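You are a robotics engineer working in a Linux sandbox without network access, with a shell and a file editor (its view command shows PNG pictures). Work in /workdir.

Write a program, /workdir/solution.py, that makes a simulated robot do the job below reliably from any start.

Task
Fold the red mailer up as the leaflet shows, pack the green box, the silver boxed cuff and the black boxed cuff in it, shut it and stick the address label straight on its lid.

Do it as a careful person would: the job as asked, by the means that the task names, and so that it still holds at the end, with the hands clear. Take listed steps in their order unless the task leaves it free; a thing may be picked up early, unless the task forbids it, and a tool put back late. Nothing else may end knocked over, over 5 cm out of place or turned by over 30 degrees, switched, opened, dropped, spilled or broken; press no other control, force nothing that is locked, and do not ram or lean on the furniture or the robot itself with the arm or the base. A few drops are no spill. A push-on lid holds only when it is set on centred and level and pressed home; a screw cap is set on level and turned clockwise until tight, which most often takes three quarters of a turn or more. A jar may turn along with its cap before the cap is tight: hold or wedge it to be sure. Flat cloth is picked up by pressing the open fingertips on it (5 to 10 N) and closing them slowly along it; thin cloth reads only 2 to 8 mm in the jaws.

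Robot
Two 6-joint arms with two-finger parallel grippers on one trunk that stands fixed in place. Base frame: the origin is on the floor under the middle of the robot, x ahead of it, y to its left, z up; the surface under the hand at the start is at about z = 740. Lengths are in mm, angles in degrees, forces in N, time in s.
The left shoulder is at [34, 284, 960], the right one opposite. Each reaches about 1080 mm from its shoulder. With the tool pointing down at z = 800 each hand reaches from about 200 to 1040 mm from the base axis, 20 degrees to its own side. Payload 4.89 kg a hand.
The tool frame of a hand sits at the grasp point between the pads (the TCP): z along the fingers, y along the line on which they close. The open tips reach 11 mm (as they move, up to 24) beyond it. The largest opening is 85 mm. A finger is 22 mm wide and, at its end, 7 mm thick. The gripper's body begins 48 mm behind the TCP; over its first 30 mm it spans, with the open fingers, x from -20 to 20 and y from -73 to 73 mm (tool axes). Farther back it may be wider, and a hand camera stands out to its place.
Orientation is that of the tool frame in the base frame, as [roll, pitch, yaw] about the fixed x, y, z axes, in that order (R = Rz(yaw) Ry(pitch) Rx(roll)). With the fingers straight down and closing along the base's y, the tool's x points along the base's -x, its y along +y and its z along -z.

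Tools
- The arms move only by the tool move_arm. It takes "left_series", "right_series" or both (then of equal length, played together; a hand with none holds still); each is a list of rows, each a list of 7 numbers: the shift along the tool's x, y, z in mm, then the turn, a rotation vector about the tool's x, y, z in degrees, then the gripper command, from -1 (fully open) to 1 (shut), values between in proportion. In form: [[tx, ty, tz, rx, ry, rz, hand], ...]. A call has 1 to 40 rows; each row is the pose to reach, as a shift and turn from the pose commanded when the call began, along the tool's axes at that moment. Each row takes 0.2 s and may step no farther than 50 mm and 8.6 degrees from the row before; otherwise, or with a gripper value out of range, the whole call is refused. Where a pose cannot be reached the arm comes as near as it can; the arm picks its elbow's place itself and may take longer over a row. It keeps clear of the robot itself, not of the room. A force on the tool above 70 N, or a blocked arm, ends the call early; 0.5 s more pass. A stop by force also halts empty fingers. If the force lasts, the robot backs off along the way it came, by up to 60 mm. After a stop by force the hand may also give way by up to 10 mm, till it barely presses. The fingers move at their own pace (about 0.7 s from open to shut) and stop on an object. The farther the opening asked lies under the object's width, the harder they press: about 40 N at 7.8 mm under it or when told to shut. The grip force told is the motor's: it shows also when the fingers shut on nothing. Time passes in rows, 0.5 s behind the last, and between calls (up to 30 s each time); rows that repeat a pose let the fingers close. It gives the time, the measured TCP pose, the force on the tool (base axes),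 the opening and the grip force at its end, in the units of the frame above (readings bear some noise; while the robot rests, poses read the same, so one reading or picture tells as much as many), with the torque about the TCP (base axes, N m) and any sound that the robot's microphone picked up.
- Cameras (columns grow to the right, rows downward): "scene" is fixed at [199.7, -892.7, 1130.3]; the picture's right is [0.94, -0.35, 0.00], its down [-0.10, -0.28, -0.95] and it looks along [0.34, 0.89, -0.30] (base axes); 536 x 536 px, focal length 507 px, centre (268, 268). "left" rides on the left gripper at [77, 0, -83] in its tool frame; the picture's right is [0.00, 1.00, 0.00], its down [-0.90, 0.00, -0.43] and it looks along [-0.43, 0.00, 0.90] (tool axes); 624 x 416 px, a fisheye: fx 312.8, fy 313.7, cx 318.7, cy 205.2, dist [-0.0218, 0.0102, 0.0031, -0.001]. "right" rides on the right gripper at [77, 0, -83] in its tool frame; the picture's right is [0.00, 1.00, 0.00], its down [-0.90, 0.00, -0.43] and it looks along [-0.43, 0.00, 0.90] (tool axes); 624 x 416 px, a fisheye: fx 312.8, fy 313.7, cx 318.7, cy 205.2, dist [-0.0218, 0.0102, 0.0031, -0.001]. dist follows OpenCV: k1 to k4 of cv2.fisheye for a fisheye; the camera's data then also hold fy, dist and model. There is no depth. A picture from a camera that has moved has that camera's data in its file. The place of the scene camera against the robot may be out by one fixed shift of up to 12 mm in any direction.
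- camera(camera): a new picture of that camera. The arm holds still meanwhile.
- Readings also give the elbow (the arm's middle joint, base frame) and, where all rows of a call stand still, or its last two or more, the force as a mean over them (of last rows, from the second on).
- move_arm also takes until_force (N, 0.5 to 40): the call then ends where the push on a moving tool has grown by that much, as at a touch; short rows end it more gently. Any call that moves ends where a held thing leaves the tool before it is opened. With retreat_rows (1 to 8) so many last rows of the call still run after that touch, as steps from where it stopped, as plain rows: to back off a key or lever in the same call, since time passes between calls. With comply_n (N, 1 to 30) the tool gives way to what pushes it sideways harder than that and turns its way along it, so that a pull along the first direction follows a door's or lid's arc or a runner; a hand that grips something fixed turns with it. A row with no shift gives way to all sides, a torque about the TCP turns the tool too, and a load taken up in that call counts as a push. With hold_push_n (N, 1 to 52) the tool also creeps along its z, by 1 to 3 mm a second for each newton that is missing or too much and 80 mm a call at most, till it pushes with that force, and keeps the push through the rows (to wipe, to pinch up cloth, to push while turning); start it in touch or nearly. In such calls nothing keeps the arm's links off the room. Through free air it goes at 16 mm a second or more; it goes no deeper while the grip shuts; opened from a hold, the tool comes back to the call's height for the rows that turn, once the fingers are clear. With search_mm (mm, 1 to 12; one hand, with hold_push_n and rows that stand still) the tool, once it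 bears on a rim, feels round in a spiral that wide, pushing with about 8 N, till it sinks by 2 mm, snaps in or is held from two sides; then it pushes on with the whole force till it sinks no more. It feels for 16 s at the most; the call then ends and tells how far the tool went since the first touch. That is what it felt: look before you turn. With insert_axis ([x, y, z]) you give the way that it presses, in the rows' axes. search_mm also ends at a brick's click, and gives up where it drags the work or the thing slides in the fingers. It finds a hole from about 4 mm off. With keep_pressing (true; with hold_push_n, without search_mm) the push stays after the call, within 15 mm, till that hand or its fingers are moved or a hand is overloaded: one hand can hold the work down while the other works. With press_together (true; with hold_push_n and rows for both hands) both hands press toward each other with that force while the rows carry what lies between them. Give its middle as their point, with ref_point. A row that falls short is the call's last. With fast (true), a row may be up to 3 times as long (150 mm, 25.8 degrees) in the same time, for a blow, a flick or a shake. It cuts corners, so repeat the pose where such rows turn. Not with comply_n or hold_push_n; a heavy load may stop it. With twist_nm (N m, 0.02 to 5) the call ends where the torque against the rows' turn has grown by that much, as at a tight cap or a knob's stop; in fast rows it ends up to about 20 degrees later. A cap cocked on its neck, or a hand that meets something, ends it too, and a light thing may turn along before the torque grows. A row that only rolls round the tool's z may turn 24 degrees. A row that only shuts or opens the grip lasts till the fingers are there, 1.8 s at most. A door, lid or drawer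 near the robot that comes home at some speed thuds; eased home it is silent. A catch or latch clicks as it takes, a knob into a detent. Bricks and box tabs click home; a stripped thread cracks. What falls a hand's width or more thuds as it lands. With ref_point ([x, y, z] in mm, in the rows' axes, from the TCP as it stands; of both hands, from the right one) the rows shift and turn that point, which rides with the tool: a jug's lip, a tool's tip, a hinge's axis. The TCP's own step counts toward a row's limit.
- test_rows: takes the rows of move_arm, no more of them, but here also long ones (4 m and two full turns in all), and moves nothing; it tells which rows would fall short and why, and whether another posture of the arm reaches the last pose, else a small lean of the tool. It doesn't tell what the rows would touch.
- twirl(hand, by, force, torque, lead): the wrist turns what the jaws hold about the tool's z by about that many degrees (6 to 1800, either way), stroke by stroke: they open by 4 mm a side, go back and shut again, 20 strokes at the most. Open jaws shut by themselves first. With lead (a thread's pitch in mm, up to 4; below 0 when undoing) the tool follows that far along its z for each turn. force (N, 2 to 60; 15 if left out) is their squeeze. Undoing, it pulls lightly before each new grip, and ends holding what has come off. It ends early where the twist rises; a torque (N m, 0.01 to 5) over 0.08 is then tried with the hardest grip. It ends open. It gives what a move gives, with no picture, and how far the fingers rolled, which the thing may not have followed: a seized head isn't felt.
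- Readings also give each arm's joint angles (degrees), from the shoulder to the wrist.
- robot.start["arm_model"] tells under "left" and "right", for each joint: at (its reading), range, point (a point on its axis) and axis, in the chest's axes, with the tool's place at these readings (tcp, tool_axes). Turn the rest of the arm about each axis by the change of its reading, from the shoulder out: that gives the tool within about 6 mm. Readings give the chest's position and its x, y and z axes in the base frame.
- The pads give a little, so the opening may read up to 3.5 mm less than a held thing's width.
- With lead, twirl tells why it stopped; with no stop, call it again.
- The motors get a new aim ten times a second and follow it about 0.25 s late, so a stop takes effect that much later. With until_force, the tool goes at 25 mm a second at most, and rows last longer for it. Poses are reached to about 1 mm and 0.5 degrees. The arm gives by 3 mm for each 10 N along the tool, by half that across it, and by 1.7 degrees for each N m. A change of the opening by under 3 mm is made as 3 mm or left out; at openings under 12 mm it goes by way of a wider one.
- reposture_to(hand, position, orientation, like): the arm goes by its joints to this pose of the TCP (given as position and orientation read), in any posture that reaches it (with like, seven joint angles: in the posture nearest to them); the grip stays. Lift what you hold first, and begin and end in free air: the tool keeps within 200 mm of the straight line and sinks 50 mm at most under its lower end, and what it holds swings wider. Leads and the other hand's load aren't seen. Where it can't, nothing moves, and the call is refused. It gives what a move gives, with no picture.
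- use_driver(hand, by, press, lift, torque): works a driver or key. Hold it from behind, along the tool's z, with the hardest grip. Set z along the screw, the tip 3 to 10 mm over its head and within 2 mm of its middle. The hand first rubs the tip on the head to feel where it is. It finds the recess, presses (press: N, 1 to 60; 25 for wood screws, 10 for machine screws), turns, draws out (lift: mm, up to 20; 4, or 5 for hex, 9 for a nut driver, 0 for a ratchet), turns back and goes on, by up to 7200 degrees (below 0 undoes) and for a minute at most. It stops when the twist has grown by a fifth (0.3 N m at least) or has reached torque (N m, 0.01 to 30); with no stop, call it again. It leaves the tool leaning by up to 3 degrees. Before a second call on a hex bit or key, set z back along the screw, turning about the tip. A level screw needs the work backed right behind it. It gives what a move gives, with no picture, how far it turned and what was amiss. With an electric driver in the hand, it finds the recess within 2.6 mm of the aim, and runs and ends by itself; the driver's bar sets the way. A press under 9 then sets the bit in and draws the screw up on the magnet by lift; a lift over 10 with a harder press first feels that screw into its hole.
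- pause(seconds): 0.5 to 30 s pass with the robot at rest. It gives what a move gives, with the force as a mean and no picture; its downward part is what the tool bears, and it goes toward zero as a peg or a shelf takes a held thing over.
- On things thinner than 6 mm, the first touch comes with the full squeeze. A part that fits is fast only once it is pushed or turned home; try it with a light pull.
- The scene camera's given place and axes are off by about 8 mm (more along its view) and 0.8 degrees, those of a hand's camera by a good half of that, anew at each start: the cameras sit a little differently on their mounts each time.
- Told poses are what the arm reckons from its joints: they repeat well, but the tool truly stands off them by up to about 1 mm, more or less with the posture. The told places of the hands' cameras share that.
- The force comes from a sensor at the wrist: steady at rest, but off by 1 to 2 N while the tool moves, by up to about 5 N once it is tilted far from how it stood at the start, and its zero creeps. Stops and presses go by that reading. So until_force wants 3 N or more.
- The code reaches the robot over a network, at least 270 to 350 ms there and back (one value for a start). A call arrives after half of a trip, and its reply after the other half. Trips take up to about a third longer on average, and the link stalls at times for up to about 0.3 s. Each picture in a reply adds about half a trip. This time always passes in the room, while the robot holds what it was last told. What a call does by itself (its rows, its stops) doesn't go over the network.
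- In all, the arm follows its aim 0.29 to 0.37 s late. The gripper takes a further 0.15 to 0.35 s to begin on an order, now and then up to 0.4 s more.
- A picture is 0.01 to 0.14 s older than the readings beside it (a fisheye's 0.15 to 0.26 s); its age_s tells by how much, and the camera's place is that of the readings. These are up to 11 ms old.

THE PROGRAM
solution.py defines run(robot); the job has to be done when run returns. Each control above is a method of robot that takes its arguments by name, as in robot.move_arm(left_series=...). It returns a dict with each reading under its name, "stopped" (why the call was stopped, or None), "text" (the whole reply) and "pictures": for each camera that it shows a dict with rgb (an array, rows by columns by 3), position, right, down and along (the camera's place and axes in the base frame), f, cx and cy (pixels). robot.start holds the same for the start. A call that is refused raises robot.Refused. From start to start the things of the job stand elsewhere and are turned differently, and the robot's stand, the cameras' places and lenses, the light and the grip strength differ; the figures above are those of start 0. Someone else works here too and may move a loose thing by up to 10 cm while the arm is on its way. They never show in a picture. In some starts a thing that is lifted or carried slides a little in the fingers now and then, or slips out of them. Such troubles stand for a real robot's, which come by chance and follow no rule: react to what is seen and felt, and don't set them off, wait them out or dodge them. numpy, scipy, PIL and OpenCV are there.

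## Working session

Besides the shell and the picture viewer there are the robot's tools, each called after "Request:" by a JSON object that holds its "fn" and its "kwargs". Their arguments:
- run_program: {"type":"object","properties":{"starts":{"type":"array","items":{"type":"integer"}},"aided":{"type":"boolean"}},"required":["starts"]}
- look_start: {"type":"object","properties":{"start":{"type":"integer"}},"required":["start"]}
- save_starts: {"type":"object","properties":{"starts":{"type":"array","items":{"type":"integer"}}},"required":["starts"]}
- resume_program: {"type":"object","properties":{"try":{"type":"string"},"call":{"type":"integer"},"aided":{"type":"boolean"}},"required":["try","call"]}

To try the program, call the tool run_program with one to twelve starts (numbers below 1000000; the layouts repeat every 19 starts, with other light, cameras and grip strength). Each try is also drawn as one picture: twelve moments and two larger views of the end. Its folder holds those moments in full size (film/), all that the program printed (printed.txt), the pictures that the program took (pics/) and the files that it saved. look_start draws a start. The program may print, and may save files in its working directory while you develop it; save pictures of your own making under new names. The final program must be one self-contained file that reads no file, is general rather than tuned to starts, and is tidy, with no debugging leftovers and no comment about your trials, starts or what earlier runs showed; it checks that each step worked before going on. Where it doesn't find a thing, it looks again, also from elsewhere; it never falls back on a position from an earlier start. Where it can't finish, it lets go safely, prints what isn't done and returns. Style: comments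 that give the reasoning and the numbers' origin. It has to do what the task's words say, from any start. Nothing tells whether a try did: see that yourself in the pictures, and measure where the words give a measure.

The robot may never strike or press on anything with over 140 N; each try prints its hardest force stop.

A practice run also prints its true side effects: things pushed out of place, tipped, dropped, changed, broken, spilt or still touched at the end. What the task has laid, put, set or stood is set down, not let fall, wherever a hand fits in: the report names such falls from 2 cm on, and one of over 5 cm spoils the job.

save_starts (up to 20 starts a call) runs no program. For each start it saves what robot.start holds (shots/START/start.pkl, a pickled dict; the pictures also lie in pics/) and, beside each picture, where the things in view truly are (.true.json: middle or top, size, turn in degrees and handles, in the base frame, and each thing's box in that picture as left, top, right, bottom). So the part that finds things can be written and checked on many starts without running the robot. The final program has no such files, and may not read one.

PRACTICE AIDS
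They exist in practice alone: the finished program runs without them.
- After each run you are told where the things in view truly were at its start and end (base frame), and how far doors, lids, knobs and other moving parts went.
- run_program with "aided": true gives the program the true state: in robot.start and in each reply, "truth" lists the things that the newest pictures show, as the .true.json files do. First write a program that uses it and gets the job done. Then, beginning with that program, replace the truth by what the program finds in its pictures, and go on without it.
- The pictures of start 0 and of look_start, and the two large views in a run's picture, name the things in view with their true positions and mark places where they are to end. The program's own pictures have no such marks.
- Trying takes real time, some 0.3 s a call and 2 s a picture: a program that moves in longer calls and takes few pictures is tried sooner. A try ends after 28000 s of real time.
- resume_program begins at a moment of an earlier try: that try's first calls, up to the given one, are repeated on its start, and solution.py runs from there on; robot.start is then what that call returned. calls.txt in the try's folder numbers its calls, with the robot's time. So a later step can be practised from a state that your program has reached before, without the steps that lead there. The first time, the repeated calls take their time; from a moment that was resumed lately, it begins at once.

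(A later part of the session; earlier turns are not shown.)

```bash
cd /workdir && cat src/p2.py src/p2b.py
```

```text
# ------------------------------------------------------------------------------------------ models

class Prism:
    """A convex outline with a thickness. Its sides show its colour unless they are cut card."""

    def __init__(self, outline, low, high, cut=lambda middle: False, spacing=6.0):
        a = np.array(outline, float)
        b = np.roll(a, -1, 0)
        out = (b - a)[:, ::-1] * (1, -1) / np.linalg.norm(b - a, axis=1)[:, None]
        out *= np.sign(np.sum(out * (a - a.mean(0)), 1))[:, None]
        self.normals = np.vstack([Z, -Z, np.column_stack([out, np.zeros(len(a))])])
        self.offsets = np.r_[high, -low, np.sum(out * a, 1)]
        self.coloured = np.array([True, True] + [not cut(m) for m in (a + b) / 2])
        edges = [(vec(*p, z), vec(*q, z)) for p, q in zip(a, b) for z in (low, high)]
        edges += [(vec(*p, low), vec(*p, high)) for p in a]
        # Evenly spaced points on the edges, and the edge's direction at each.
        spread = [(p + (q - p) * (k + 0.5) / n, unit(q - p)) for p, q in edges
                  for n in [int(np.linalg.norm(q - p) / spacing)] for k in range(n)]
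        self.points, self.along = map(np.array, zip(*spread))
        # A coarse grid of points within, for the wide search.
        grid = np.stack(np.meshgrid(*[np.arange(u + 2 * spacing, v, 4 * spacing)
                                      for u, v in zip(a.min(0), a.max(0))]), -1).reshape(-1, 2)
        grid = grid[(grid @ out.T < self.offsets[2:]).all(1)]
        self.within = np.column_stack([grid, np.full(len(grid), (low + high) / 2)])

    def hit(self, origin, rays):
        """Distance at which each ray enters (inf for a miss), and whether it meets colour there."""
        closing = self.normals @ rays.T
        t = (self.offsets - self.normals @ origin)[:, None] / np.where(closing == 0, 1e-9, closing)
        entry = np.where(closing < 0, t, -np.inf)
        near, far = entry.max(0), np.where(closing >= 0, t, np.inf).min(0)
        return np.where((near < far) & (near > 0), near, np.inf), self.coloured[entry.argmax(0)]


def rectangle(x0, x1, y0, y1):
    return [(x0, y0), (x1, y0), (x1, y1), (x0, y1)]


def blank():
    """The die-cut blank lying flat, as measured: name -> (parent, point on crease, axis, outline).

    A positive turn about the axis folds a panel the way the leaflet shows, 90 degrees being home.
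    """
    tuck = [(275, 97), (325, 97), (336.3, 93.6), (343.6, 86), (346.4, 75)]
    panels = {
        'floor': (None, None, None, rectangle(-66.5, 66.5, -113, 113)),
        'front': ('floor', (-66.5, 0), Y, rectangle(-146, -66.5, -110, 110)),
        'back': ('floor', (66.5, 0), -Y, rectangle(66.5, 145.5, -110, 110)),
        'lid': ('back', (145.5, 0), -Y, rectangle(145.5, 275, -102, 102)),
        'tuck': ('lid', (275, 0), -Y, tuck + [(x, -y) for x, y in tuck[::-1]]),
    }
    ear = [(70.5, 110), (143, 110), (141.3, 146.5), (127.5, 172), (70.5, 172)]
    wing = [(148, 102), (267.7, 102), (243, 171), (201.5, 171), (174.5, 151.4), (157.6, 132), (151, 119)]
    for side, name in HAND.items():
        for part, parent, crease, outline in (
                ('front ear', 'front', 110, [(-x, y) for x, y in ear]),
                ('back ear', 'back', 110, ear),
                ('wing', 'lid', 102, wing),
                ('outer', 'floor', 113, rectangle(-67.5, 67.5, 113, 192)),
                ('rim', f'{name} outer', 192, rectangle(-63, 63, 192, 199)),
                ('inner', f'{name} rim', 199, [(-63, 199), (63, 199), (60.7, 276), (-60.7, 276)])):
            panels[f'{name} {part}'] = (parent, (0, side * crease), side * X,
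                                        [(x, side * y) for x, y in outline])
    return panels


class Model:
    """A thing that stands on the table. Its state is x, y, yaw and then the angles of its creases."""

    def __init__(self, colour, prisms, black_hides=True):
        """black_hides: an edge against black is taken for a gripper's and not for the thing's own."""
        self.colour, self.prisms, self.black_hides = colour, prisms, black_hides

    def places(self, state):
        """Rotation and offset of each prism in the base frame."""
        return [(rot(Z, state[2]), vec(*state[:2], TABLE))] * len(self.prisms)


class Mailer(Model):
    def __init__(self, colour):
        self.panels = blank()
        self.creases = list(self.panels)[1:]
        prisms = []
        for name, (_, _, _, outline) in self.panels.items():
            folds = [(vec(*point), axis) for other, (parent, point, axis, _) in self.panels.items()
                     if parent and name in (other, parent)]
            prisms.append(Prism(outline, -1.5, 1.5, lambda middle: all(
                abs((middle - point) @ axis[1::-1]) > 0.1 for point, axis in folds)))
        super().__init__(colour, prisms)

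    def places(self, state):
        at = {'floor': (rot(Z, state[2]), vec(*state[:2], TABLE + 1.5))}
        for name, angle in zip(self.creases, state[3:]):
            parent, point, axis, _ = self.panels[name]
            (R, offset), turn, point = at[parent], rot(axis, angle), vec(*point, 0)
            at[name] = R @ turn, offset + R @ (point - turn @ point)
        return list(at.values())


# Colour tests. Each is positive on its colour and negative elsewhere, whatever the brightness.
# Red against green is 0.35 or more on the card and under 0.15 on the wood and on cut edges.

WOOD_TINT = vec(1.2, 1, 0.73)       # the table's mean colour in neutral light


def contrast(rgb, a, b):
    return (rgb[..., a] - rgb[..., b]) / (rgb[..., a] + rgb[..., b] + 20)


def red(rgb):
    return contrast(rgb, 0, 1) - 0.26


def green(rgb):
    """Glare can bleach the box to as much red as green; wood always has more red."""
    return np.minimum(contrast(rgb, 1, 0) + 0.015, contrast(rgb, 1, 2) - 0.03)


def white(rgb):
    return np.minimum((rgb.min(-1) - 150) / 255, 0.08 - np.abs(contrast(rgb, 0, 2)))


def wood(rgb):
    return np.minimum(0.14 - np.abs(contrast(rgb, 0, 2) - 0.28), 0.2 - contrast(rgb, 0, 1))


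def black(rgb):
    """The grippers: dark and without colour."""
    return np.minimum((95 - rgb.max(-1)) / 255, 0.12 - np.abs(contrast(rgb, 0, 2)))


def block(size):
    return Prism(rectangle(-size[0] / 2, size[0] / 2, -size[1] / 2, size[1] / 2), 0, size[2], spacing=3.0)


MAILER = Mailer(red)
GREEN_BOX = Model(green, [block(GREEN)])


def sheet(height):
    """The label lying level at this height."""
    half = LABEL / 2
    return Model(white, [Prism(rectangle(-half, half, -half, half), height - 0.2, height, spacing=3.0)], False)


# ------------------------------------------------------------------------------------------ vision

class View:
    """A picture and its camera. mount is the camera's error: a shift and a turn in its own axes."""

    def __init__(self, name, picture, mount):
        self.name, self.lens, self.mount = name, picture, mount
        self.rgb = np.asarray(picture['rgb'], np.float32)
        self.focal = vec(picture['f'], picture.get('fy') or picture['f'])
        self.centre = vec(picture['cx'], picture['cy'])
        self.dist = picture['dist'] if picture.get('model') == 'fisheye' else None
        self.told_axes = np.column_stack([picture[k] for k in ('right', 'down', 'along')])

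    def place(self):
        return (self.lens['position'] + self.told_axes @ self.mount[:3],
                self.told_axes @ cv2.Rodrigues(np.radians(self.mount[3:]))[0])

    def stretch(self, angle):
        return 1 + sum(k * angle ** (2 * n + 2) for n, k in enumerate(self.dist))

    def project(self, points):
        origin, axes = self.place()
        p = (points - origin) @ axes
        if self.dist is None:
            return self.centre + self.focal * p[..., :2] / np.maximum(p[..., 2:], 1)
        off_axis = np.linalg.norm(p[..., :2], axis=-1, keepdims=True) + 1e-9
        angle = np.minimum(np.arctan2(off_axis, p[..., 2:]), 1.5)
        return self.centre + self.focal * p[..., :2] / off_axis * angle * self.stretch(angle)

    def rays(self, pixels):
        q = (pixels - self.centre) / self.focal
        depth = np.ones_like(q[..., :1])
        if self.dist is not None:
            angle = radius = np.linalg.norm(q, axis=-1, keepdims=True) + 1e-9
            for _ in range(4):
                angle = radius / self.stretch(angle)
            q, depth = q / radius * np.sin(angle), np.cos(angle)
        return np.concatenate([q, depth], -1) @ self.place()[1].T

    def on_level(self, pixels, height):
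        """Where the rays through these pixels are at that height over the table."""
        origin, rays = self.place()[0], self.rays(pixels)
        return origin + rays * (TABLE + height - origin[2]) / np.minimum(rays[..., 2:], -1e-6)

    def shows(self, pixels):
        """The fisheye's corners are blind from 1.06 focal lengths out."""
        inside = ((pixels > 3) & (pixels < vec(*self.rgb.shape[1::-1]) - 4)).all(-1)
        return inside & (np.linalg.norm((pixels - self.centre) / self.focal, axis=-1) < 1.03)

    def sample(self, pixels, image=None):
        """Values at a two-dimensional array of pixel positions; zero outside the picture."""
        return cv2.remap(self.rgb if image is None else image, pixels.astype(np.float32), None,
                         cv2.INTER_LINEAR)


class Outline:
    """The points at which a model's colour should end in a view, and where it is seen to end."""

    def __init__(self, model, state, view, reach):
        self.model, self.view = model, view
        self.part = np.concatenate([np.full(len(p.points), k) for k, p in enumerate(model.prisms)])
        self.points = np.vstack([p.points for p in model.prisms])
        places = model.places(state)
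        world = self.world(places)
        along = np.vstack([p.along @ R.T for p, (R, _) in zip(model.prisms, places)])
        self.pixels = view.project(world)
        step = view.project(world + along) - self.pixels
        self.normal = step[:, ::-1] * (1, -1) / (np.linalg.norm(step, axis=1, keepdims=True) + 1e-9)
        self.keep(view.shows(self.pixels) & (np.linalg.norm(step, axis=1) > 0.15))
        self.keep(self.borders(places))
        self.measure(reach)

    def world(self, places):
        R, offset = map(np.array, zip(*places))
        return np.einsum('nij,nj->ni', R[self.part], self.points) + offset[self.part]

    def keep(self, which):
        self.part, self.points = self.part[which], self.points[which]
        self.pixels, self.normal = self.pixels[which], self.normal[which]

    def across(self, offsets):
        return self.pixels[:, None] + self.normal[:, None] * np.asarray(offsets)[:, None]

    def borders(self, places):
        """Cast rays beside each point: it counts if its own colour lies on one side only."""
        rays = self.view.rays(self.across((-2.5, -0.4, 0.4, 2.0))).reshape(-1, 3)
        origin = self.view.place()[0]
        hits = [p.hit(R.T @ (origin - offset), rays @ R) for p, (R, offset) in zip(self.model.prisms, places)]
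        depth, coloured = map(np.array, zip(*hits))
        first = depth.argmin(0)
        lit = (coloured & np.isfinite(depth))[first, np.arange(len(rays))].reshape(-1, 4)
        own = first.reshape(-1, 4) == self.part[:, None]
        outward = (lit == (True, True, False, False)).all(1) & own[:, 1]
        inward = (lit == (False, False, True, True)).all(1) & own[:, 2]
        self.normal[inward] *= -1
        return outward | inward

    def measure(self, reach):
        """miss: pixels from each point outward to the colour's end (nan if none within reach)."""
        offsets = np.arange(-reach - 2.5, reach + 2.6, 0.5)
        self.miss, self.hidden = np.zeros(0), np.zeros(0, bool)
        if not len(self.pixels):
            return
        rgb = self.view.sample(self.across(offsets))
        lit = self.model.colour(rgb) > 0
        ends = lit[:, 4:-6] & lit[:, 2:-8] & ~lit[:, 5:-5] & ~lit[:, 6:-4]
        at = np.where(ends, np.abs(offsets[4:-6] + 0.25), np.inf).argmin(1) + 4
        near = rgb[np.arange(len(at))[:, None], at[:, None] + np.arange(-4, 6)]
        # Blur mixes the two colours; the share of the inner one places the edge within a pixel.
        change = near[:, 0] - near[:, -1]
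        share = np.einsum('nkc,nc->nk', near - near[:, -1:], change) / (np.sum(change ** 2, 1)[:, None] + 1)
        miss = offsets[at - 4] - 0.25 + 0.5 * np.clip(share, 0, 1).sum(1)
        middle = len(offsets) // 2
        self.hidden = (black(rgb[:, middle - 4:middle + 5:4]) > 0).any(1)
        true = ends.any(1)
        if self.model.black_hides:
            true &= (black(near[:, -1]) < 0) & ~self.hidden
        else:
            self.hidden &= ~true
        self.miss = np.where(true, miss, np.nan)

    def shift(self, places):
        """How far outward the points lie if the model (or the camera) is placed otherwise."""
        return np.sum((self.view.project(self.world(places)) - self.pixels) * self.normal, 1)


def fit(model, state, doubt, views, reaches=(12, 8, 5, 3, 2, 2), mounts=()):
    """Pull a model onto the colour's edges. doubt is the standard deviation of each state value.

    mounts lists (mount, doubt) for cameras whose errors are to be found along with it, in place.
    """
    state = np.array(state, float)
    unknowns = [(values, k, d[k]) for values, d in [(state, doubt), *mounts] for k in np.flatnonzero(d)]
    start = np.array([values[k] for values, k, _ in unknowns])
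    prior = np.array([d for _, _, d in unknowns]) ** -2.0
    for reach in reaches:
        outlines = [Outline(model, state, view, reach) for view in views]
        miss = np.concatenate([o.miss for o in outlines])
        columns = []
        for values, k, _ in unknowns:
            values[k] += 0.01
            places = model.places(state)
            columns.append(np.concatenate([o.shift(places) for o in outlines]) / 0.01)
            values[k] -= 0.01
        seen = np.isfinite(miss)
        slopes, miss = np.array(columns).T[seen], miss[seen]
        pull = prior * (start - [values[k] for values, k, _ in unknowns])
        step = np.zeros(len(unknowns))
        for _ in range(3):
            # Neighbouring points share their errors, so each counts as if it were good to 2 pixels.
            weighted = slopes.T / (1 + ((miss - slopes @ step) / (0.35 * reach)) ** 2) / 4
            step = np.linalg.solve(weighted @ slopes + np.diag(prior), weighted @ miss + pull)
        for (values, k, _), change in zip(unknowns, step):
            values[k] += change
    return state


def support(model, state, views, reach=2):
    """For each prism, the number of its outline points that are confirmed and that are in sight."""
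    found, sight = np.zeros((2, len(model.prisms)))
    for view in views:
        outline = Outline(model, state, view, reach)
        np.add.at(found, outline.part, np.isfinite(outline.miss))
        np.add.at(sight, outline.part, ~outline.hidden)
    return found, sight


def search(model, state, views, span, turn):
    """Slide and turn the model over a coarse grid to where most of it lies on its colour."""
    steps = np.arange(-span, span + 1, span / 12)
    shifts = np.stack(np.meshgrid(steps, steps, 0), -1).reshape(-1, 1, 3)
    best = -np.inf, state
    # Other colours count against a place; a gripper, which may hide the thing, counts for nothing.
    votes = [np.where(model.colour(v.rgb) > 0, 1, np.where(black(v.rgb) > 0, 0, -1)).astype(np.float32)
             for v in views]
    for yaw in state[2] + np.arange(-turn, turn + 1, 5):
        turned = np.r_[state[:2], yaw, state[3:]]
        points = shifts + np.vstack([p.within @ R.T + offset
                                     for p, (R, offset) in zip(model.prisms, model.places(turned))])
        score = sum(v.sample(v.project(points), vote).sum(1) for v, vote in zip(views, votes))
        if score.max() > best[0]:
            turned[:2] += shifts[score.argmax(), 0, :2]
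            best = score.max(), turned
    return best[1]


def grid(place, xs, ys, height):
    """Points on a level grid in the axes of a thing at this x, y and yaw."""
    return vec(*place[:2], TABLE + height) + np.stack(np.meshgrid(xs, ys, 0), -1)[:, :, 0] @ rot(Z, place[2]).T


def find_frames(view, centre, span):
    """Look for the gold frame round the top of a cuff's glass case, within span of centre.

    Gives (score, x, y, yaw), the best first. A frame scores 0.5 to 0.8 and other things under 0.2.
    """
    light = cv2.blur(view.rgb[..., 0], (15, 15)) + 20
    image = np.dstack([(view.rgb[..., 1] - view.rgb[..., 2]) / light, black(view.rgb) < 0]).astype(np.float32)

    def scores(place, half, cell):
        steps = np.arange(-int(half / cell), int(half / cell) + 1) * cell
        plane = grid(place, steps, steps, CUFF[2] - 1)
        yellow, clear = np.moveaxis(view.sample(view.project(plane), image), -1, 0)
        # The bars are 2 mm wide, so their middles lie 1 mm within the case's size.
        long, short, aside = (round(mm / cell) for mm in (CUFF[0] / 2 - 1, CUFF[1] / 2 - 1, 3.5))
        bars = []
        for axis, window, offset in ((0, (2 * long - 3, 1), short), (1, (1, 2 * short - 3), long)):
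            # A bar is yellower than both its sides along its whole length.
            ridge = yellow - np.maximum(np.roll(yellow, aside, axis), np.roll(yellow, -aside, axis))
            bar = cv2.blur(np.clip(12 * ridge, -0.5, 1) * clear, window) / (cv2.blur(clear, window) + 0.3)
            bars += [np.roll(bar, offset, axis), np.roll(bar, -offset, axis)]
        # The best bar is left out, so that one strong line, like the table's edge, scores nothing.
        inner = (slice(long + aside, -long - aside),) * 2
        return np.sort(bars, 0)[:3].mean(0)[inner], plane[inner][..., :2]

    peaks = []
    for yaw in range(0, 180, 4):
        score, places = scores((*centre, yaw), span + 46, 1.5)
        top = (score == cv2.dilate(score, np.ones((15, 15), np.uint8))) & (score > 0.12)
        peaks += [(value, *place, yaw) for value, place in zip(score[top], places[top])]
    found = []
    for _, x, y, yaw in sorted(peaks, reverse=True):
        if len(found) < 4 and all(np.hypot(x - f[1], y - f[2]) > 45 for f in found):
            found.append(max((score.max(), *places.reshape(-1, 2)[score.argmax()], a)
                             for a in range(yaw - 3, yaw + 4) for score, places in [scores((x, y, a), 50, 0.75)]))
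    return sorted(found, reverse=True)


def find_patches(model, size, height, view):
    """Places where a thing of one colour, with a top of that size and height, fits the view.

    Gives (share of its outline confirmed, x, y, yaw), the best first.
    """
    found = []
    mask = cv2.morphologyEx((model.colour(view.rgb) > 0).astype(np.uint8), cv2.MORPH_OPEN, np.ones((2, 2)))
    for contour in cv2.findContours(mask, cv2.RETR_EXTERNAL, cv2.CHAIN_APPROX_NONE)[0]:
        points = view.on_level(contour[:, 0].astype(float), height)[:, :2].astype(np.float32)
        centre, sides, yaw = cv2.minAreaRect(points)
        # Side faces make a patch larger than the top, and a finger in front makes it smaller.
        if len(contour) > 40 and 0.5 * size[1] < min(sides) and 0.7 * size[0] < max(sides) < 1.3 * size[0] + 20:
            for turn in (0,) if size[0] == size[1] else (0, 45, 90, 135):
                state = fit(model, (*centre, yaw + turn), vec(20, 20, 20), [view], (16, 12, 8, 5, 3, 2))
                confirmed, sight = support(model, state, [view], 3)
                found.append((confirmed.sum() / (sight.sum() + 10), *state))
    return sorted(found, reverse=True)


def greenness(view, place):
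    """Green against red on the green box's greener faces: about 0.3, and 0 on pale look-alikes."""
    xs, ys = (np.linspace(-0.45 * side, 0.45 * side, 9) for side in GREEN[:2])
    rgb = [view.sample(view.project(grid(place, xs, ys, height))) for height in (2, GREEN[2])]
    return np.percentile(contrast(np.array(rgb), 1, 0), 85)


def shine(view, place, height):
    """Brightness of a thing's middle over that of the table; it tells silver from black."""
    middle = np.linspace(-14, 14, 15)
    rgb = view.sample(view.project(grid(place, middle, middle, height - 12)))
    return rgb.mean() / view.rgb[wood(view.rgb) > 0].mean()


def feeder_share(view, place):
    """How much of the feeder's grey top shows where it should: beyond the label, and at its sides."""
    patches = [grid(place, np.linspace(57, 85, 5), np.linspace(-50, 50, 11), FEEDER[2]),
               grid(place, np.linspace(-18, 50, 11), (-55, 55), FEEDER[2])]
    rgb = np.vstack([view.sample(view.project(points)).reshape(-1, 3) for points in patches])
    return np.mean((rgb.max(1) < 175) & (rgb.max(1) > 5) & (contrast(rgb, 0, 2) < 0.08))
```

```bash
cd /workdir && cat src/p3.py src/p4.py
```

```text
# -------------------------------------------------------------------------------------------- arms

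# A waypoint is (TCP position, orientation, opening); None leaves that part as it is.
STAY = (None, None, None)


def jaws(gap):
    return None, None, gap


class Arms:
    """Turns waypoints in the base frame into the robot's rows, and keeps track of what was asked."""

    def __init__(self, robot):
        self.robot, self.reply = robot, robot.start
        self.aim = {hand: (*self.felt_aim(hand), min(self.gap(hand), 85)) for hand in HAND.values()}
        self.carrying = None
        self.clicks = 0

    def pose(self, hand):
        turn = Rotation.from_euler('xyz', self.reply[f'{hand}_orientation'], degrees=True)
        return vec(*self.reply[f'{hand}_position']), turn.as_matrix()

    def force(self, hand):
        return vec(*self.reply[f'{hand}_force'])

    def gap(self, hand):
        return self.reply[f'{hand}_finger_gap']

    def felt_aim(self, hand):
        """The commanded pose as reckoned from the readings: the arm gives like a spring."""
        (position, R), force = self.pose(hand), self.force(hand)
        if np.linalg.norm(force) > 4:
            position = position - R @ (vec(0.15, 0.15, 0.35) * (R.T @ force))
        return position, R

    def rows(self, hand, waypoints):
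        origin, axes, _ = self.aim[hand]
        return [[*((position - origin) @ axes).tolist(),
                 *Rotation.from_matrix(axes.T @ R).as_rotvec(degrees=True).tolist(),
                 float(np.clip(1 - 2 * gap / 85, -1, 1))] for position, R, gap in waypoints]

    def subdivide(self, ways, step, turn):
        """Cut the hands' ways, leg by leg in time with each other, into steps that fit one row."""
        now, steps = {hand: self.aim[hand] for hand in ways}, {hand: [] for hand in ways}
        for leg in range(max(map(len, ways.values()))):
            goal = {hand: [old if new is None else new for old, new in zip(now[hand], way[min(leg, len(way) - 1)])]
                    for hand, way in ways.items()}
            count = 1
            for hand in ways:
                arc = [blend(now[hand][1], goal[hand][1], k / 8) for k in range(9)]
                count = max(count, np.linalg.norm(goal[hand][0] - now[hand][0]) / step,
                            sum(map(angle_between, arc, arc[1:])) / turn)
            count = int(np.ceil(count - 1e-6))
            for hand in ways:
                (p0, R0, g0), (p1, R1, g1) = now[hand], goal[hand]
                steps[hand] += [(p0 + (p1 - p0) * f, blend(R0, R1, f), g0 + (g1 - g0) * f)
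                                for f in np.arange(1, count + 1) / count]
            now = goal
        return steps

    def play(self, ways, step=40, turn=8, **options):
        """Move one hand or both along their waypoints. True if the touch asked for ended it."""
        steps = self.subdivide(ways, step, turn)
        while any(steps.values()):
            self.reply = self.robot.move_arm(
                **{f'{hand}_series': self.rows(hand, way[:40]) for hand, way in steps.items()}, **options)
            stop = self.reply['stopped'] or ''
            self.clicks += 'click' in self.reply['text']
            goals = {hand: way[:40][-1] for hand, way in steps.items()}
            for hand, (position, R, gap) in goals.items():
                felt = self.felt_aim(hand)
                astray = np.linalg.norm(self.force(hand)) < 4 and np.linalg.norm(felt[0] - position) > 2
                self.aim[hand] = (*felt, gap) if stop or astray or 'hold_push_n' in options else goals[hand]
            if 'left the tool' in stop:
                if self.carrying:
                    raise Slip(f'the {self.carrying[1]} slipped out')
                # Card that springs off a finger is reported in the same way, and does no harm.
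                done = int(re.search(r'row (\d+)', stop)[1]) - 1
                return self.play({hand: way[done:] for hand, way in steps.items()}, step, turn, **options)
            if 'as much as was asked' in stop:
                return True
            if stop:
                raise Trouble(stop)
            for hand, (position, R, _) in goals.items():
                felt = self.felt_aim(hand)
                short = np.linalg.norm(felt[0] - position) > 14 or angle_between(felt[1], R) > 10
                if short and 'hold_push_n' not in options:
                    self.aim[hand] = (*felt, self.aim[hand][2])
                    raise Trouble(f'the {hand} hand cannot reach its goal')
            steps = {hand: way[40:] for hand, way in steps.items()}
        return False

    def move(self, hand, *waypoints, **options):
        return self.play({hand: waypoints}, **options)

    def rise(self, hand, height):
        position = self.aim[hand][0]
        if position[2] < TABLE + height - 1:
            self.move(hand, (vec(*position[:2], TABLE + height), None, None))

    def press(self, hand, force, direction=-Z, rows=6, **options):
        """Creep along a direction of the base frame until the push has this force."""
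        axis = self.aim[hand][1].T @ unit(direction)
        self.move(hand, *[STAY] * rows, hold_push_n=force, insert_axis=axis.tolist(), **options)

    def reaches(self, hand, *waypoints):
        return 'every row is in reach' in self.robot.test_rows(
            **{f'{hand}_series': self.rows(hand, waypoints)})['text']

    def pinch(self, hand):
        """Shut the jaws on card. One 3 mm layer reads as 1 mm or more, and no card as less."""
        self.move(hand, jaws(0), STAY)
        if not 1 < self.gap(hand) < 6:
            raise Trouble(f'the {hand} hand missed the card')

    def withdraw(self):
        """Put down and let go whatever is held, and draw both hands up out of the work."""
        if self.carrying:
            hand, self.carrying = self.carrying[0], None
            self.move(hand, (vec(*self.aim[hand][0][:2], TABLE), None, None), until_force=4)
        for hand in HAND.values():
            position, R = self.pose(hand)
            if self.gap(hand) > 1:
                self.move(hand, (position, R, min(85, self.gap(hand) + 20)), STAY)
            self.move(hand, (position - 60 * R[:, 2], R, None), step=15)
            self.rise(hand, 220)


# -------------------------------------------------------------------------------------------- eyes

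class Thing:
    """Something to pack: who fetches it, the fingertip heights to grip it at, and its x, y, yaw."""

    def __init__(self, name, hand, size, heights):
        self.name, self.hand, self.size, self.heights = name, hand, size, heights
        self.place = None
        self.shine = 0.0


class Eyes(Arms):
    """Keeps track of the mailer and finds the loose things."""

    def __init__(self, robot):
        super().__init__(robot)
        self.mounts = {camera: np.zeros(6) for camera in CAMERAS}
        self.gains = {}
        self.place = None
        self.angles = dict.fromkeys(MAILER.creases, 0.0)
        self.green = Thing('green box', 'left', GREEN, (4, 10))
        self.cuffs = [Thing('boxed cuff', 'right', CUFF, (40, 52)) for _ in range(2)]

    @property
    def origin(self):
        return vec(*self.place[:2], TABLE)

    @property
    def axes(self):
        return rot(Z, self.place[2])

    def tip(self, point, R, gap=0, offset=(0, 0)):
        """Waypoint that puts the fingertips' plane, at this offset in it, on a point of the mailer frame."""
        R = self.axes @ R
        return self.origin + self.axes @ vec(*point) - R @ vec(*offset, tip_reach(gap)), R, gap

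    def tip_point(self, hand, offset=(0, 0)):
        position, R = self.pose(hand)
        return (position + R @ vec(*offset, tip_reach(min(85, self.gap(hand)))) - self.origin) @ self.axes

    def view(self, camera):
        """A new picture, its colour cast taken out by bringing the table to a set tint."""
        view = View(camera, self.robot.camera(camera=camera)['pictures'][camera], self.mounts[camera])
        table = view.rgb[wood(view.rgb) > 0]
        if camera not in self.gains and len(table) > 20000:
            tint = np.median(table, 0)
            self.gains[camera] = (WOOD_TINT * tint[1] / tint).astype(np.float32)
        view.rgb = view.rgb * self.gains.get(camera, 1)
        return view

    def survey(self):
        """Find the flat blank, and use its known outline to find how each camera sits on its mount."""
        flat = np.zeros(len(MAILER.creases))
        for _ in range(3):
            views = [self.view(camera) for camera in CAMERAS]
            card = np.vstack([v.on_level(np.argwhere(red(v.rgb) > 0)[:, ::-1], 3) for v in views])
            if len(card) > 2000:
                # The middle of the blank's area lies some 70 mm toward the lid from the floor's.
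                state = search(MAILER, np.r_[np.median(card, 0)[:2] - (70, 0), 0, flat], views, 180, 45)
                self.place = state[:3]
                # Turning the hands a quarter each way tells a camera's shift from the blank's.
                for yaw, left, right, height, tilt in ((0, 190, -190, 250, 0), (-90, 100, -230, 220, 0),
                                                       (90, 230, -100, 220, 0), (0, 150, -150, 200, -25)):
                    self.play({hand: [self.tip((70, y, height), lean(tilt, 0, yaw), 85)]
                               for hand, y in (('left', left), ('right', right))})
                    views += [self.view('left'), self.view('right')]
                doubt = np.r_[20, 20, 10, flat]
                state = fit(MAILER, state, doubt, views[:5], (20, 14, 10))
                # The doubts of the mounts are the errors that the data sheet allows.
                mounts = [(self.mounts[camera], np.repeat((12, 0.8) if camera == 'scene' else (4, 0.5), 3))
                          for camera in CAMERAS]
                state = fit(MAILER, state, doubt, views, (16, 12, 8, 5, 3, 2, 2), mounts)
                self.place = state[:3]
                if all(self.agreement(state, [v for v in views if v.name == camera]) > 0.65 for camera in CAMERAS):
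                    return
                for mount in self.mounts.values():
                    mount[:] = 0
            self.play({hand: [(vec(520, side * 200, TABLE + 320), DOWN, 85)] for side, hand in HAND.items()})
        raise Trouble('the flat mailer is not to be seen')

    @staticmethod
    def agreement(state, views):
        confirmed, sight = support(MAILER, state, views)
        return confirmed.sum() / (sight.sum() + 30)

    def settle(self, place, views, creases):
        """Fit the mailer near this place, trying the named creases through their whole range."""
        state = np.r_[place, list(self.angles.values())]
        doubt = np.r_[8, 8, 3, np.full(len(self.angles), 1.0)]
        for crease in ('back', 'lid'):
            doubt[3 + MAILER.creases.index(crease)] = 3
        state = fit(MAILER, state, doubt, views)
        for crease in creases:
            k = 3 + MAILER.creases.index(crease)

            def merit(angle):
                confirmed, sight = support(MAILER, np.r_[state[:k], angle, state[k + 1:]], views, 3)
                return 2 * confirmed.sum() - sight.sum() - 0.05 * abs(angle - self.angles[crease])

            low, high, step = (-70, 131, 5) if 'ear' in crease else (-48 if crease == 'lid' else -6, 118, 3)
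            state[k] = max([state[k], *range(low, high, step)], key=merit)
            doubt[k] = 4
        return fit(MAILER, state, doubt, views, (6, 4, 3, 2, 2)) if creases else state

    def look(self, *creases):
        """Update the mailer's place, and measure the named creases."""
        views = [self.view(camera) for camera in CAMERAS]
        state = self.settle(self.place, views, creases)
        # A true fit has about 0.85 of its outline confirmed; less means it may have been moved.
        if self.agreement(state, views) < 0.72:
            other = self.settle(search(MAILER, state, views, 132, 30)[:3], views, creases)
            state = max(state, other, key=lambda s: self.agreement(s, views))
            if self.agreement(state, views) < 0.5:
                raise Trouble('the mailer does not look as it should')
        self.place = state[:3]
        self.angles.update({crease: state[3 + MAILER.creases.index(crease)] for crease in creases})

    def check_unmoved(self):
        before = self.place
        self.look()
        if (np.abs(self.place - before) > (12, 12, 4)).any():
            raise Trouble('the mailer has moved')

    def viewpoints(self, hand, near=None):
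        """Yield a picture from where the hand is, then from ever more places over its side of the table."""
        yield self.view(hand)
        side = 1 if hand == 'left' else -1
        spots = [] if near is None else [(*near[:2], 0), (near[0] + 60, near[1], 40)]
        spots += [(x, side * y, yaw) for yaw in (0, -60 * side)
                  for x, y in ((540, 300), (400, 330), (700, 330), (560, 500), (480, 120))]
        for x, y, yaw in spots:
            # 310 mm clears both the raised lid and the leaflet.
            spot = vec(x, y, TABLE + 310), lean(yaw=yaw), 85
            if self.reaches(hand, spot):
                self.rise(hand, 310)
                self.move(hand, spot)
                yield self.view(hand)

    def find(self, thing):
        for view in self.viewpoints(thing.hand, thing.place):
            if thing is self.green:
                places = [vec(*f[1:]) for f in find_patches(GREEN_BOX, GREEN, GREEN[2], view)
                          if f[0] > 0.6 and greenness(view, f[1:]) > 0.04][:1]
            else:
                below = self.pose(thing.hand)[0]
                others = [cuff.place for cuff in self.cuffs if cuff is not thing and cuff.place is not None]
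                places = [vec(*f[1:]) for f in find_frames(view, below[:2], max(120, below[2] - TABLE))
                          if f[0] > 0.3 and all(np.linalg.norm(f[1:3] - other[:2]) > 40 for other in others)]
            if places:
                near = places[0] if thing.place is None else thing.place
                thing.place = min(places, key=lambda place: np.linalg.norm(place[:2] - near[:2]))
                thing.shine = shine(view, thing.place, thing.size[2])
                return
        raise Trouble(f'the {thing.name} is not to be seen')

    def find_label(self):
        """The label's x, y and yaw on its feeder. Its x axis points away from the overhanging edge."""
        for view in self.viewpoints('left'):
            for share, x, y, yaw in find_patches(sheet(FEEDER[2]), (LABEL, LABEL), FEEDER[2], view):
                dark, yaw = max((feeder_share(view, (x, y, a)), a) for a in yaw % 90 + vec(-180, -90, 0, 90))
                if share > 0.75 and dark > 0.75:
                    return vec(x, y, yaw)
        raise Trouble('the label is not to be seen')
```

```bash
cd /workdir && cat src/p5.py
```

```text
# ----------------------------------------------------------------------------------------- folding

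# Where the mailer is folded: both arms reach all round it, clear of the leaflet and the feeder.
FOLDING_PLACE = vec(500, -170)
# Where it is shut: the left arm can lay the label there while the right one stands over the lid.
LABELLING_PLACE = vec(520, -70)

HALF_DEPTH = 66.5                   # middle of the floor to the front and back creases
WALL = 79                           # floor crease to lid crease
LID = 129.5                         # lid crease to tuck crease


class Folder(Eyes):
    """A crease springs back to about 0.6 of the farthest fold, less 8 degrees. So each panel that
    has to stay upright is folded to about 165 degrees before it is let go."""

    def hover(self):
        """Bring both hands to where their cameras see the mailer from either side."""
        for hand in HAND.values():
            self.rise(hand, 200)
        self.play({hand: [self.tip((-20, side * 175, 200), DOWN)] for side, hand in HAND.items()})

    def inspect(self, *creases):
        self.hover()
        try:
            self.look(*creases)
        except Trouble:
            self.play({hand: [self.tip((-60, side * 230, 310), DOWN, 85)] for side, hand in HAND.items()})
            self.look(*dict.fromkeys(('front', 'back', 'lid') + creases))
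            self.hover()

    def make_sure(self, limits, step, *arguments):
        """Repeat a step, which skips what is done already, until its creases stand within limits."""
        for _ in range(3):
            try:
                step(*arguments)
                finished = True
            except (Trouble, self.robot.Refused) as trouble:
                print(f'{step.__name__}: {trouble}')
                finished = False
                self.withdraw()
            self.inspect(*limits)
            wrong = {crease: round(self.angles[crease]) for crease, (low, high) in limits.items()
                     if not low <= self.angles[crease] <= high}
            if finished and not wrong:
                return
            if wrong:
                print(f'{step.__name__}: creases out of place: {wrong}')
        raise Trouble(f'{step.__name__} does not succeed')

    def hold(self, hand, x, y, R, force, height=120):
        """Pin the mailer to the table with shut fingers, which go on pressing until they are moved."""
        self.move(hand, self.tip((x, y, height), R))
        if height > WALL:
            self.check_unmoved()
        corner = 11 * abs(R[2, 0]) + 7 * abs(R[2, 1])
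        self.move(hand, self.tip((x, y, 14 + corner), R))
        if not self.move(hand, self.tip((x, y, -6), R), until_force=5):
            raise Trouble('no table is felt under the mailer')
        self.press(hand, force, keep_pressing=True)
        self.check_unmoved()

    def hold_floor(self, side):
        """Pin the floor with the far hand, to work on this side."""
        R = lean(0, -8 * side, 90 * side)
        self.recentre(FOLDING_PLACE)
        self.play({HAND[side]: [self.tip((-20, side * 230, 150), DOWN)],
                   HAND[-side]: [self.tip((-5, -side * 75, 130), R)]})
        self.hold(HAND[-side], 0, -side * 55, R, 30)

    def slope(self):
        """The lid's slope from upright; it is 90 degrees when the lid is shut."""
        return self.angles['back'] + self.angles['lid'] - 90

    def on_lid(self, slope, along, y=0, inside=0):
        (c, s), (cw, sw) = cos_sin(slope), cos_sin(self.angles['back'])
        return vec(HALF_DEPTH + WALL * cw - along * s - inside * c, y, 1.5 + WALL * sw + along * c - inside * s)

    def on_tuck(self, hand, slope, fold, gap=0, out=0):
        """Jaws on the tuck flap, 32 mm from its crease. The left hand leans out to turn with the flap."""
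        flap = rot(Y, -slope - fold)
        R = flap @ lean(0, 35 if hand == 'left' else -12, 90)
        point = self.on_lid(slope, LID, 5 if hand == 'left' else 0) + 32 * flap[:, 2] - out * R[:, 2]
        return *self.tip(point, R)[:2], gap

    def take_tuck(self, hand):
        """Pinch the tuck flap from above and bring the lid upright."""
        slope, fold = self.slope(), self.angles['tuck']
        self.rise(hand, 330)
        self.move(hand, self.on_tuck(hand, slope, fold, 85, 80))
        self.check_unmoved()
        self.move(hand, self.on_tuck(hand, slope, fold, 85))
        self.move(hand, jaws(20))
        self.pinch(hand)
        self.angles.update(back=90, lid=-1, tuck=1)
        self.move(hand, self.on_tuck(hand, 0, 0), step=10)

    def hold_lid(self, side):
        """Pin the mailer by pressing down on its upright lid, which also holds the back wall upright."""
        self.take_tuck(HAND[side])
        self.press(HAND[side], 20, keep_pressing=True)
        self.check_unmoved()

    def release_lid(self, side):
        hand = HAND[side]
        self.move(hand, (self.pose(hand)[0] + Z, None, None))
        self.move(hand, jaws(60), STAY)
        self.move(hand, self.on_tuck(hand, 0, 0, 60, 90), self.tip((20, side * 230, 330), DOWN))
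        self.angles['lid'] = -13

    def slide(self, hand, x, y):
        """Move the hand so that the mailer, if it follows, comes to lie here, square to the robot."""
        position, R, _ = self.aim[hand]
        back = self.axes.T
        self.move(hand, (vec(x, y, TABLE) + back @ (position - self.origin), back @ R, None), step=20, turn=3)
        self.place = vec(x, y, 0)

    def recentre(self, goal):
        """Drag the mailer by its raised front wall if it is not where the arms need it."""
        def at(height, gap=40):
            return self.tip((-HALF_DEPTH, -35, height), lean(yaw=90), gap)

        for _ in range(3):
            if np.linalg.norm(self.place[:2] - goal) < 10 and abs(self.place[2]) < 2.5:
                return
            self.move('right', at(180), at(95))
            self.check_unmoved()
            if not self.move('right', at(54), until_force=4):
                self.move('right', at(54, 16), step=3)
                self.pinch('right')
                self.slide('right', *goal)
                self.move('right', at(54), STAY)
            self.inspect()
        raise Trouble('the mailer does not come to its place')

    def lift_edge(self, hand, crease, edge, inward, radius, arc=45):
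        """Get a finger under a flat panel: push its pad against the cut edge and swing up in an arc.

        Returns the function that puts that fingertip at (distance in from the edge, height, tilt).
        """
        upright = frame(-Z, inward)
        if upright[0, 0] > 0:
            upright = frame(-Z, -inward)
        outer = -np.sign(inward @ upright[:, 1]) / 2

        def at(distance, height, tilt=3.5, gap=78):
            R = rot(np.cross(Z, inward), -tilt) @ upright
            return self.tip(edge + inward * distance + Z * height, R, gap, (0, outer * gap))

        def push(since):
            return (since - self.force(hand)) @ self.axes @ inward

        self.move(hand, at(-10, 120))
        # The pad's friction lifts the edge once it bears on it with 4 N or more.
        for preload in (4, 5.5, 7) if self.angles[crease] < 9 else ():
            self.move(hand, at(-10, 8))
            free = self.force(hand)
            self.move(hand, at(-10, -6), until_force=3)
            level = self.tip_point(hand, (0, outer * 78))[2] + 0.3
            self.move(hand, at(-7, level + 0.8), at(-4, level))
            distance, clear = -4, self.force(hand)
            while push(clear) < preload and distance < 12:
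                distance += 1
                self.move(hand, at(distance, level))
            self.move(hand, *[at(distance + radius - (radius - 1.5 * share) * c, level + (radius - 1.5 * share) * s)
                              for share in (1 / 3, 2 / 3, 1) for c, s in [cos_sin(arc * share)]])
            if push(free) > 2:
                break
            self.move(hand, at(-10, 60))
        self.move(hand, at(-8, 0.6 * radius, 12), at(-10, 20, 30), at(-4, 7, 40))
        return at

    def raise_back(self):
        """Fold the back wall by its lid: pinch the right wing and carry the lid over the floor."""
        if self.angles['back'] > 20:
            return
        along = 68

        def wing(wall, lid, fold, gap=0, slant=35, out=0):
            """Jaws on the wing, with the wall and the lid at these slopes and the wing folded so far."""
            (cw, sw), (cl, sl), (cf, sf) = cos_sin(wall), cos_sin(lid), cos_sin(fold)
            up_lid, normal = vec(cl, 0, sl), vec(-sl, 0, cl)
            outward = normal * sf - Y * cf
            z = -(np.array([outward, up_lid]).T @ cos_sin(slant))
            point = vec(HALF_DEPTH + WALL * cw, -102, 1.5 + WALL * sw) + along * up_lid + 39 * outward - out * z
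            return self.origin + self.axes @ point, self.axes @ frame(z, Y * sf + normal * cf), gap

        self.play({'left': [self.tip((200, 120, 200), DOWN)], 'right': [self.tip((200, -150, 200), DOWN, 78)]})
        self.hold('left', 226, 20, lean(0, 10), 20)
        at = self.lift_edge('right', 'right wing', vec(226, -168, 0), Y, 66)
        self.angles['right wing'] = 15
        self.rise('left', 60)
        self.hold('left', -44, 20, lean(-20, 10, -30), 30, 60)
        self.move('right', at(14, 7, 40), at(24, 10, 30),
                  wing(0, 0, 75, 78, 15, -4), wing(0, 0, 78, 50), wing(0, 0, 80, 16))
        self.pinch('right')
        self.angles['right wing'] = 79
        # With the wing in hand, slide the blank square and away from the leaflet.
        self.rise('left', 60)
        self.move('left', self.tip((-20, 120, 200), DOWN))
        self.look()
        self.slide('right', max(self.place[0] - 15, min(self.place[0], 380)), FOLDING_PLACE[1] - 5)
        self.look()
        self.hold('left', -44, 20, lean(-20, 10, -30), 30)
        # The wing unfolds on the way, which keeps the wrist within its range.
        self.move('right', *[wing(*k) for k in (
            (15, 15, 76), (30, 30, 68), (45, 44, 56), (60, 58, 42), (75, 68, 27), (90, 78, 12),
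            (103, 83, 5), (115, 88, 0), (135, 96, -8), (150, 100, -15), (163, 100, -15))])
        self.press('right', 33, self.axes @ vec(-0.2, 0, -1), 10)
        along += (self.pose('right')[0] - wing(163, 100, -15)[0])[2]
        self.move('right', *[wing(*k) for k in (
            (160, 100, -15), (145, 98, -12), (130, 92, -8), (110, 80, 0), (90, 63, 0))])
        self.move('left', self.tip((-50, 25, 60), lean(-20, 10, -30)), self.tip((-30, 120, 200), DOWN))
        self.move('right', wing(90, 63, 0, 50), STAY, wing(90, 63, 0, 50, out=70))
        self.angles.update({'back': 82, 'lid': -29, 'right wing': 1, 'left back ear': -36, 'right back ear': -36})

    def push_back(self):
        """Push the mailer out by its back wall, so that the front wall can be reached from outside."""
        def at(x, height):
            return self.tip((x, 0, height), lean(-20), 80, (-11, 0))

        self.move('left', at(40, 120))
        self.check_unmoved()
        self.move('left', at(50, 14), at(HALF_DEPTH, 14))
        self.slide('left', max(FOLDING_PLACE[0], self.place[0] + 5), self.place[1])
        self.move('left', at(45, 16), at(20, 120))

    def raise_front(self):
        """Raise the front wall by its left ear, then push it over from outside."""
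        def ear(wall, fold, gap=0, slant=40, out=0):
            (cw, sw), (cf, sf) = cos_sin(wall), cos_sin(fold)
            up_wall, normal = vec(-cw, 0, sw), vec(sw, 0, cw)
            outward = Y * cf + normal * sf
            z = -(np.array([outward, up_wall]).T @ cos_sin(slant))
            point = vec(-HALF_DEPTH, 110, 1.5) + 52 * up_wall + 39 * outward - out * z
            return self.origin + self.axes @ point, self.axes @ frame(z, Y * sf - normal * cf), gap

        def push(wall, radius=62):
            c, s = cos_sin(wall)
            R = lean(-np.interp(wall, (120, 170), (42, 25)), np.interp(wall, (90, 150), (0, 15)), -90)
            return self.tip((-HALF_DEPTH - radius * c - 1.5 * s, 60, 1.5 + radius * s - 1.5 * c), R, 0, (0, 7))

        if self.angles['front'] > 85:
            return
        if self.angles['front'] < 28:
            self.play({'left': [self.tip((-100, 140, 150), DOWN, 78)],
                       'right': [self.tip((-20, -230, 190), DOWN), self.tip((-105, -30, 130), lean(0, -10))]})
            self.hold('right', -105, -20, lean(0, -10), 20)
            at = self.lift_edge('left', 'left front ear', vec(-100, 170, 0), -Y, 60)
            self.angles['left front ear'] = 15
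            self.rise('right', 60)
            self.hold('right', 36, -45, lean(-8, -6), 35, 60)
            self.move('left', at(14, 7, 40), at(24, 10, 30), ear(0, 75, 78, 15, -2), ear(0, 78, 50), ear(0, 80, 16))
            self.pinch('left')
            self.move('left', *[ear(*k) for k in (
                (15, 78), (30, 72), (45, 62), (60, 50), (75, 35), (88, 20), (98, 6), (98, 6),
                (88, -8), (80, -22), (80, -22), (68, -5))])
            self.move('left', ear(68, -5, 50), STAY, ear(68, -5, 50, out=70))
        else:
            self.hold('right', 36, -45, lean(-8, -6), 35)
        self.move('left', self.tip((-150, 200, 130), lean(-20, 20)), self.tip((-180, 120, 100), lean(-35, 10, -70)),
                  push(25, 120), push(25, 70), *map(push, (38, 50, 60, *range(70, 126, 5))))
        # The last part presses the ears flat on the table; a loaded fingertip has to slide slowly.
        self.move('left', *map(push, range(128, 161, 2)))
        self.press('left', 35, self.axes @ vec(0.1, 0, -1), 8)
        self.move('left', *[push(wall, 64) for wall in (155, 140, 125, 110, 95, 80)], push(70, 110))
        self.angles.update({'front': 92, 'left front ear': -41, 'right front ear': -41})

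    def fold_ear(self, side, end):
        """Sweep an ear inward with the shut fingers. end is +1 at the back and -1 at the front."""
        hand = HAND[side]

        def at(fold, height=24, radius=47):
            c, s = cos_sin(fold)
            along, normal = vec(-end * s, side * c, 0), vec(end * c, side * s, 0)
            # The hand leans away from the walls, and at the back also from the lid's wing.
            if end > 0:
                R = lean(np.interp(fold, (-20, 40, 130, 170), (12, 0, -10, -11)),
                         side * np.interp(fold, (0, 45, 90, 130, 170), (53, 46, 36, 24, 10)))
            else:
                R = rot(Z, -side * np.clip(fold, -45, 0)) @ lean(
                    np.interp(fold, (0, 50, 130, 170), (-14, 0, 10, 11)),
                    side * np.interp(fold, (-20, 50, 90, 130, 170), (0, 34, 36, 24, 10)))
            point = vec(end * HALF_DEPTH, side * 110, height) + radius * along + clearance(R, normal) * normal
            return self.tip(point, R)

        if end > 0:
            behind = (70, 260, 130), (132, 215, 60), (132, 146, 24), (110, 150, 24), (90, 155, 24)
            self.move(hand, *[self.tip((x, side * y, z), lean(8, side * 53)) for x, y, z in behind], step=30)
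        else:
            self.move(hand, at(-20, 110, 100), at(-64, 100, 52), at(-62, 24, 52))
        self.move(hand, *map(at, range(0 if end > 0 else -50, 171, 10)), step=30)
        self.move(hand, at(150), at(130), at(105), at(80), at(70, 24, 55), at(70, 110, 90))

    def fold_ears(self, side):
        ears = {end: f'{HAND[side]} {name} ear' for end, name in ((1, 'back'), (-1, 'front'))}
        self.hold_floor(side)
        for end, ear in ears.items():
            if self.angles[ear] < 75:
                self.fold_ear(side, end)
                self.angles[ear] = 87

    def straighten_walls(self):
        """Folding the ears has pushed both walls outward; bring them upright again."""
        def front(x, height):
            return self.tip((x, -75, height), lean(-12, -10), 0, (-11, 0))

        def top(wall, lid, behind=11, up=-18):
            """Fingertips behind the tuck flap's edge, which is 201 mm up the lid."""
            (cw, sw), (cl, sl) = cos_sin(wall), cos_sin(wall + lid)
            return self.tip((HALF_DEPTH + WALL * cw + 201.5 * cl + behind, -65, 1.5 + WALL * sw + 201.5 * sl + up), DOWN)

        self.hold_floor(-1)
        self.move('right', front(-100, 120), front(-100, 45), front(-72, 45), front(-63, 45), STAY,
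                  front(-72, 45), front(-100, 45), front(-100, 120))
        now = self.angles['back'], self.angles['lid']
        self.move('right', self.tip((-60, -200, 200), DOWN), self.tip((40, -200, 300), DOWN),
                  top(*now, 30, 80), top(*now, 30))
        self.move('right', *[top(*k) for k in np.linspace(now, (92, -18), 6)], top(92, -4), STAY, step=20)
        self.move('right', top(92, -18, 14), top(92, -18, 14, 50), self.tip((40, -200, 330), DOWN))
        self.angles.update(front=91, back=87, lid=-17)

    def fold_side(self, side):
        """Stand a side wall up, roll its inner part over the ears and latch it in the floor."""
        hand = HAND[side]

        def upper(slope, radius):
            """The back of the inner finger against the wall, this far out from the floor's crease."""
            c, s = cos_sin(slope)
            return self.tip((0, side * (113 + radius * c), radius * s), lean(0, side * 45), 66, (0, -side * 36.5))

        def astride(y, height, tilt, gap):
            """The outer finger's pad against the wall, while the inner one rolls the rest over."""
            return self.tip((0, side * y, height), lean(0, side * tilt), gap, (0, side * gap / 2))

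        self.recentre(FOLDING_PLACE)
        self.move(hand, self.tip((-20, side * 230, 150), DOWN))
        self.hold_lid(-side)
        if self.angles[f'{hand} outer'] < 20:
            at = self.lift_edge(hand, f'{hand} inner', vec(0, side * 277, 0), -side * Y, 80, 40)

            def under(slope, radius, tilt=35, gap=78):
                c, s = cos_sin(slope)
                return at(164 - radius * c, radius * s, tilt, gap)

            # After a first fold past upright the wall rests at 45 degrees, with room under it.
            self.move(hand, at(14, 7, 40), at(26, 18, 40), under(20, 135, 40), under(35, 130, 40), under(50, 125),
                      under(65, 122), under(80, 120), under(95, 118), under(106, 113, gap=45))
            self.move(hand, under(95, 118, gap=45), under(85, 122), under(65, 130), under(50, 150), under(45, 190, 40))
        if self.angles[f'{hand} outer'] < 80:
            self.move(hand, upper(40, 165), upper(45, 125), upper(60, 118), upper(75, 116))
            self.move(hand, upper(90, 115), upper(105, 113))
            self.move(hand, astride(117, 60, 42, 64))
            self.move(hand, *[astride(116, height, tilt, gap) for height, tilt, gap in (
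                (62, 25, 58), (58, 12, 52), (52, 4, 46), (46, 0, 38), (46, 0, 38))])
        else:
            self.move(hand, self.tip((0, side * 104, 130), DOWN, 60), self.tip((0, side * 104, 30), DOWN, 60), step=10)
        self.angles.update({f'{hand} outer': 90, f'{hand} rim': 94, f'{hand} inner': 86,
                            f'{hand} front ear': 90, f'{hand} back ear': 90})
        self.latch(side)

    def latch(self, side):
        """Close the jaws on the double wall with the palm on its rim, then press the tabs home.

        The tabs rub on the floor before they reach their slots, and jam if the finger bears them
        down. So the hand rises while it swings the inner wall out, and goes down only afterward.
        """
        hand, clicks = HAND[side], self.clicks
        self.move(hand, *[self.tip((0, side * 116.5, height), DOWN, gap, (0, side * gap / 2)) for height, gap in (
            (26, 38), (28, 30), (30, 24), (32, 19), (34, 15), (34, 15))], step=5)
        if self.gap(hand) > 24:
            raise Trouble('the inner wall does not go in')
        self.move(hand, self.tip((0, side * 109.5, 6), DOWN, 15), step=5)
        self.move(hand, jaws(0))
        self.press(hand, 30)
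        self.move(hand, (*self.pose(hand), None))
        # With the jaws open the pads take none of the push.
        self.move(hand, jaws(24), STAY)
        self.press(hand, 48, rows=8)
        self.rise(hand, 130)
        self.release_lid(-side)
        if self.clicks == clicks:
            raise Trouble('the tabs do not click')
    def fold_tray(self):
        self.inspect()
        self.make_sure({'back': (70, 100), 'lid': (-45, 5), 'right wing': (-6, 40)}, self.raise_back)
        self.make_sure({}, self.push_back)
        self.make_sure({'front': (85, 100)}, self.raise_front)
        for side, hand in HAND.items():
            self.make_sure({'front': (65, 100), 'back': (55, 100), 'lid': (-45, 5), f'{hand} back ear': (75, 105),
                            f'{hand} front ear': (75, 105)}, self.fold_ears, side)
        self.make_sure({'front': (86, 97), 'back': (79, 97), 'lid': (-35, 5)}, self.straighten_walls)
        for side in (-1, 1):
            self.make_sure({f'{HAND[side]} outer': (84, 96)}, self.fold_side, side)
```

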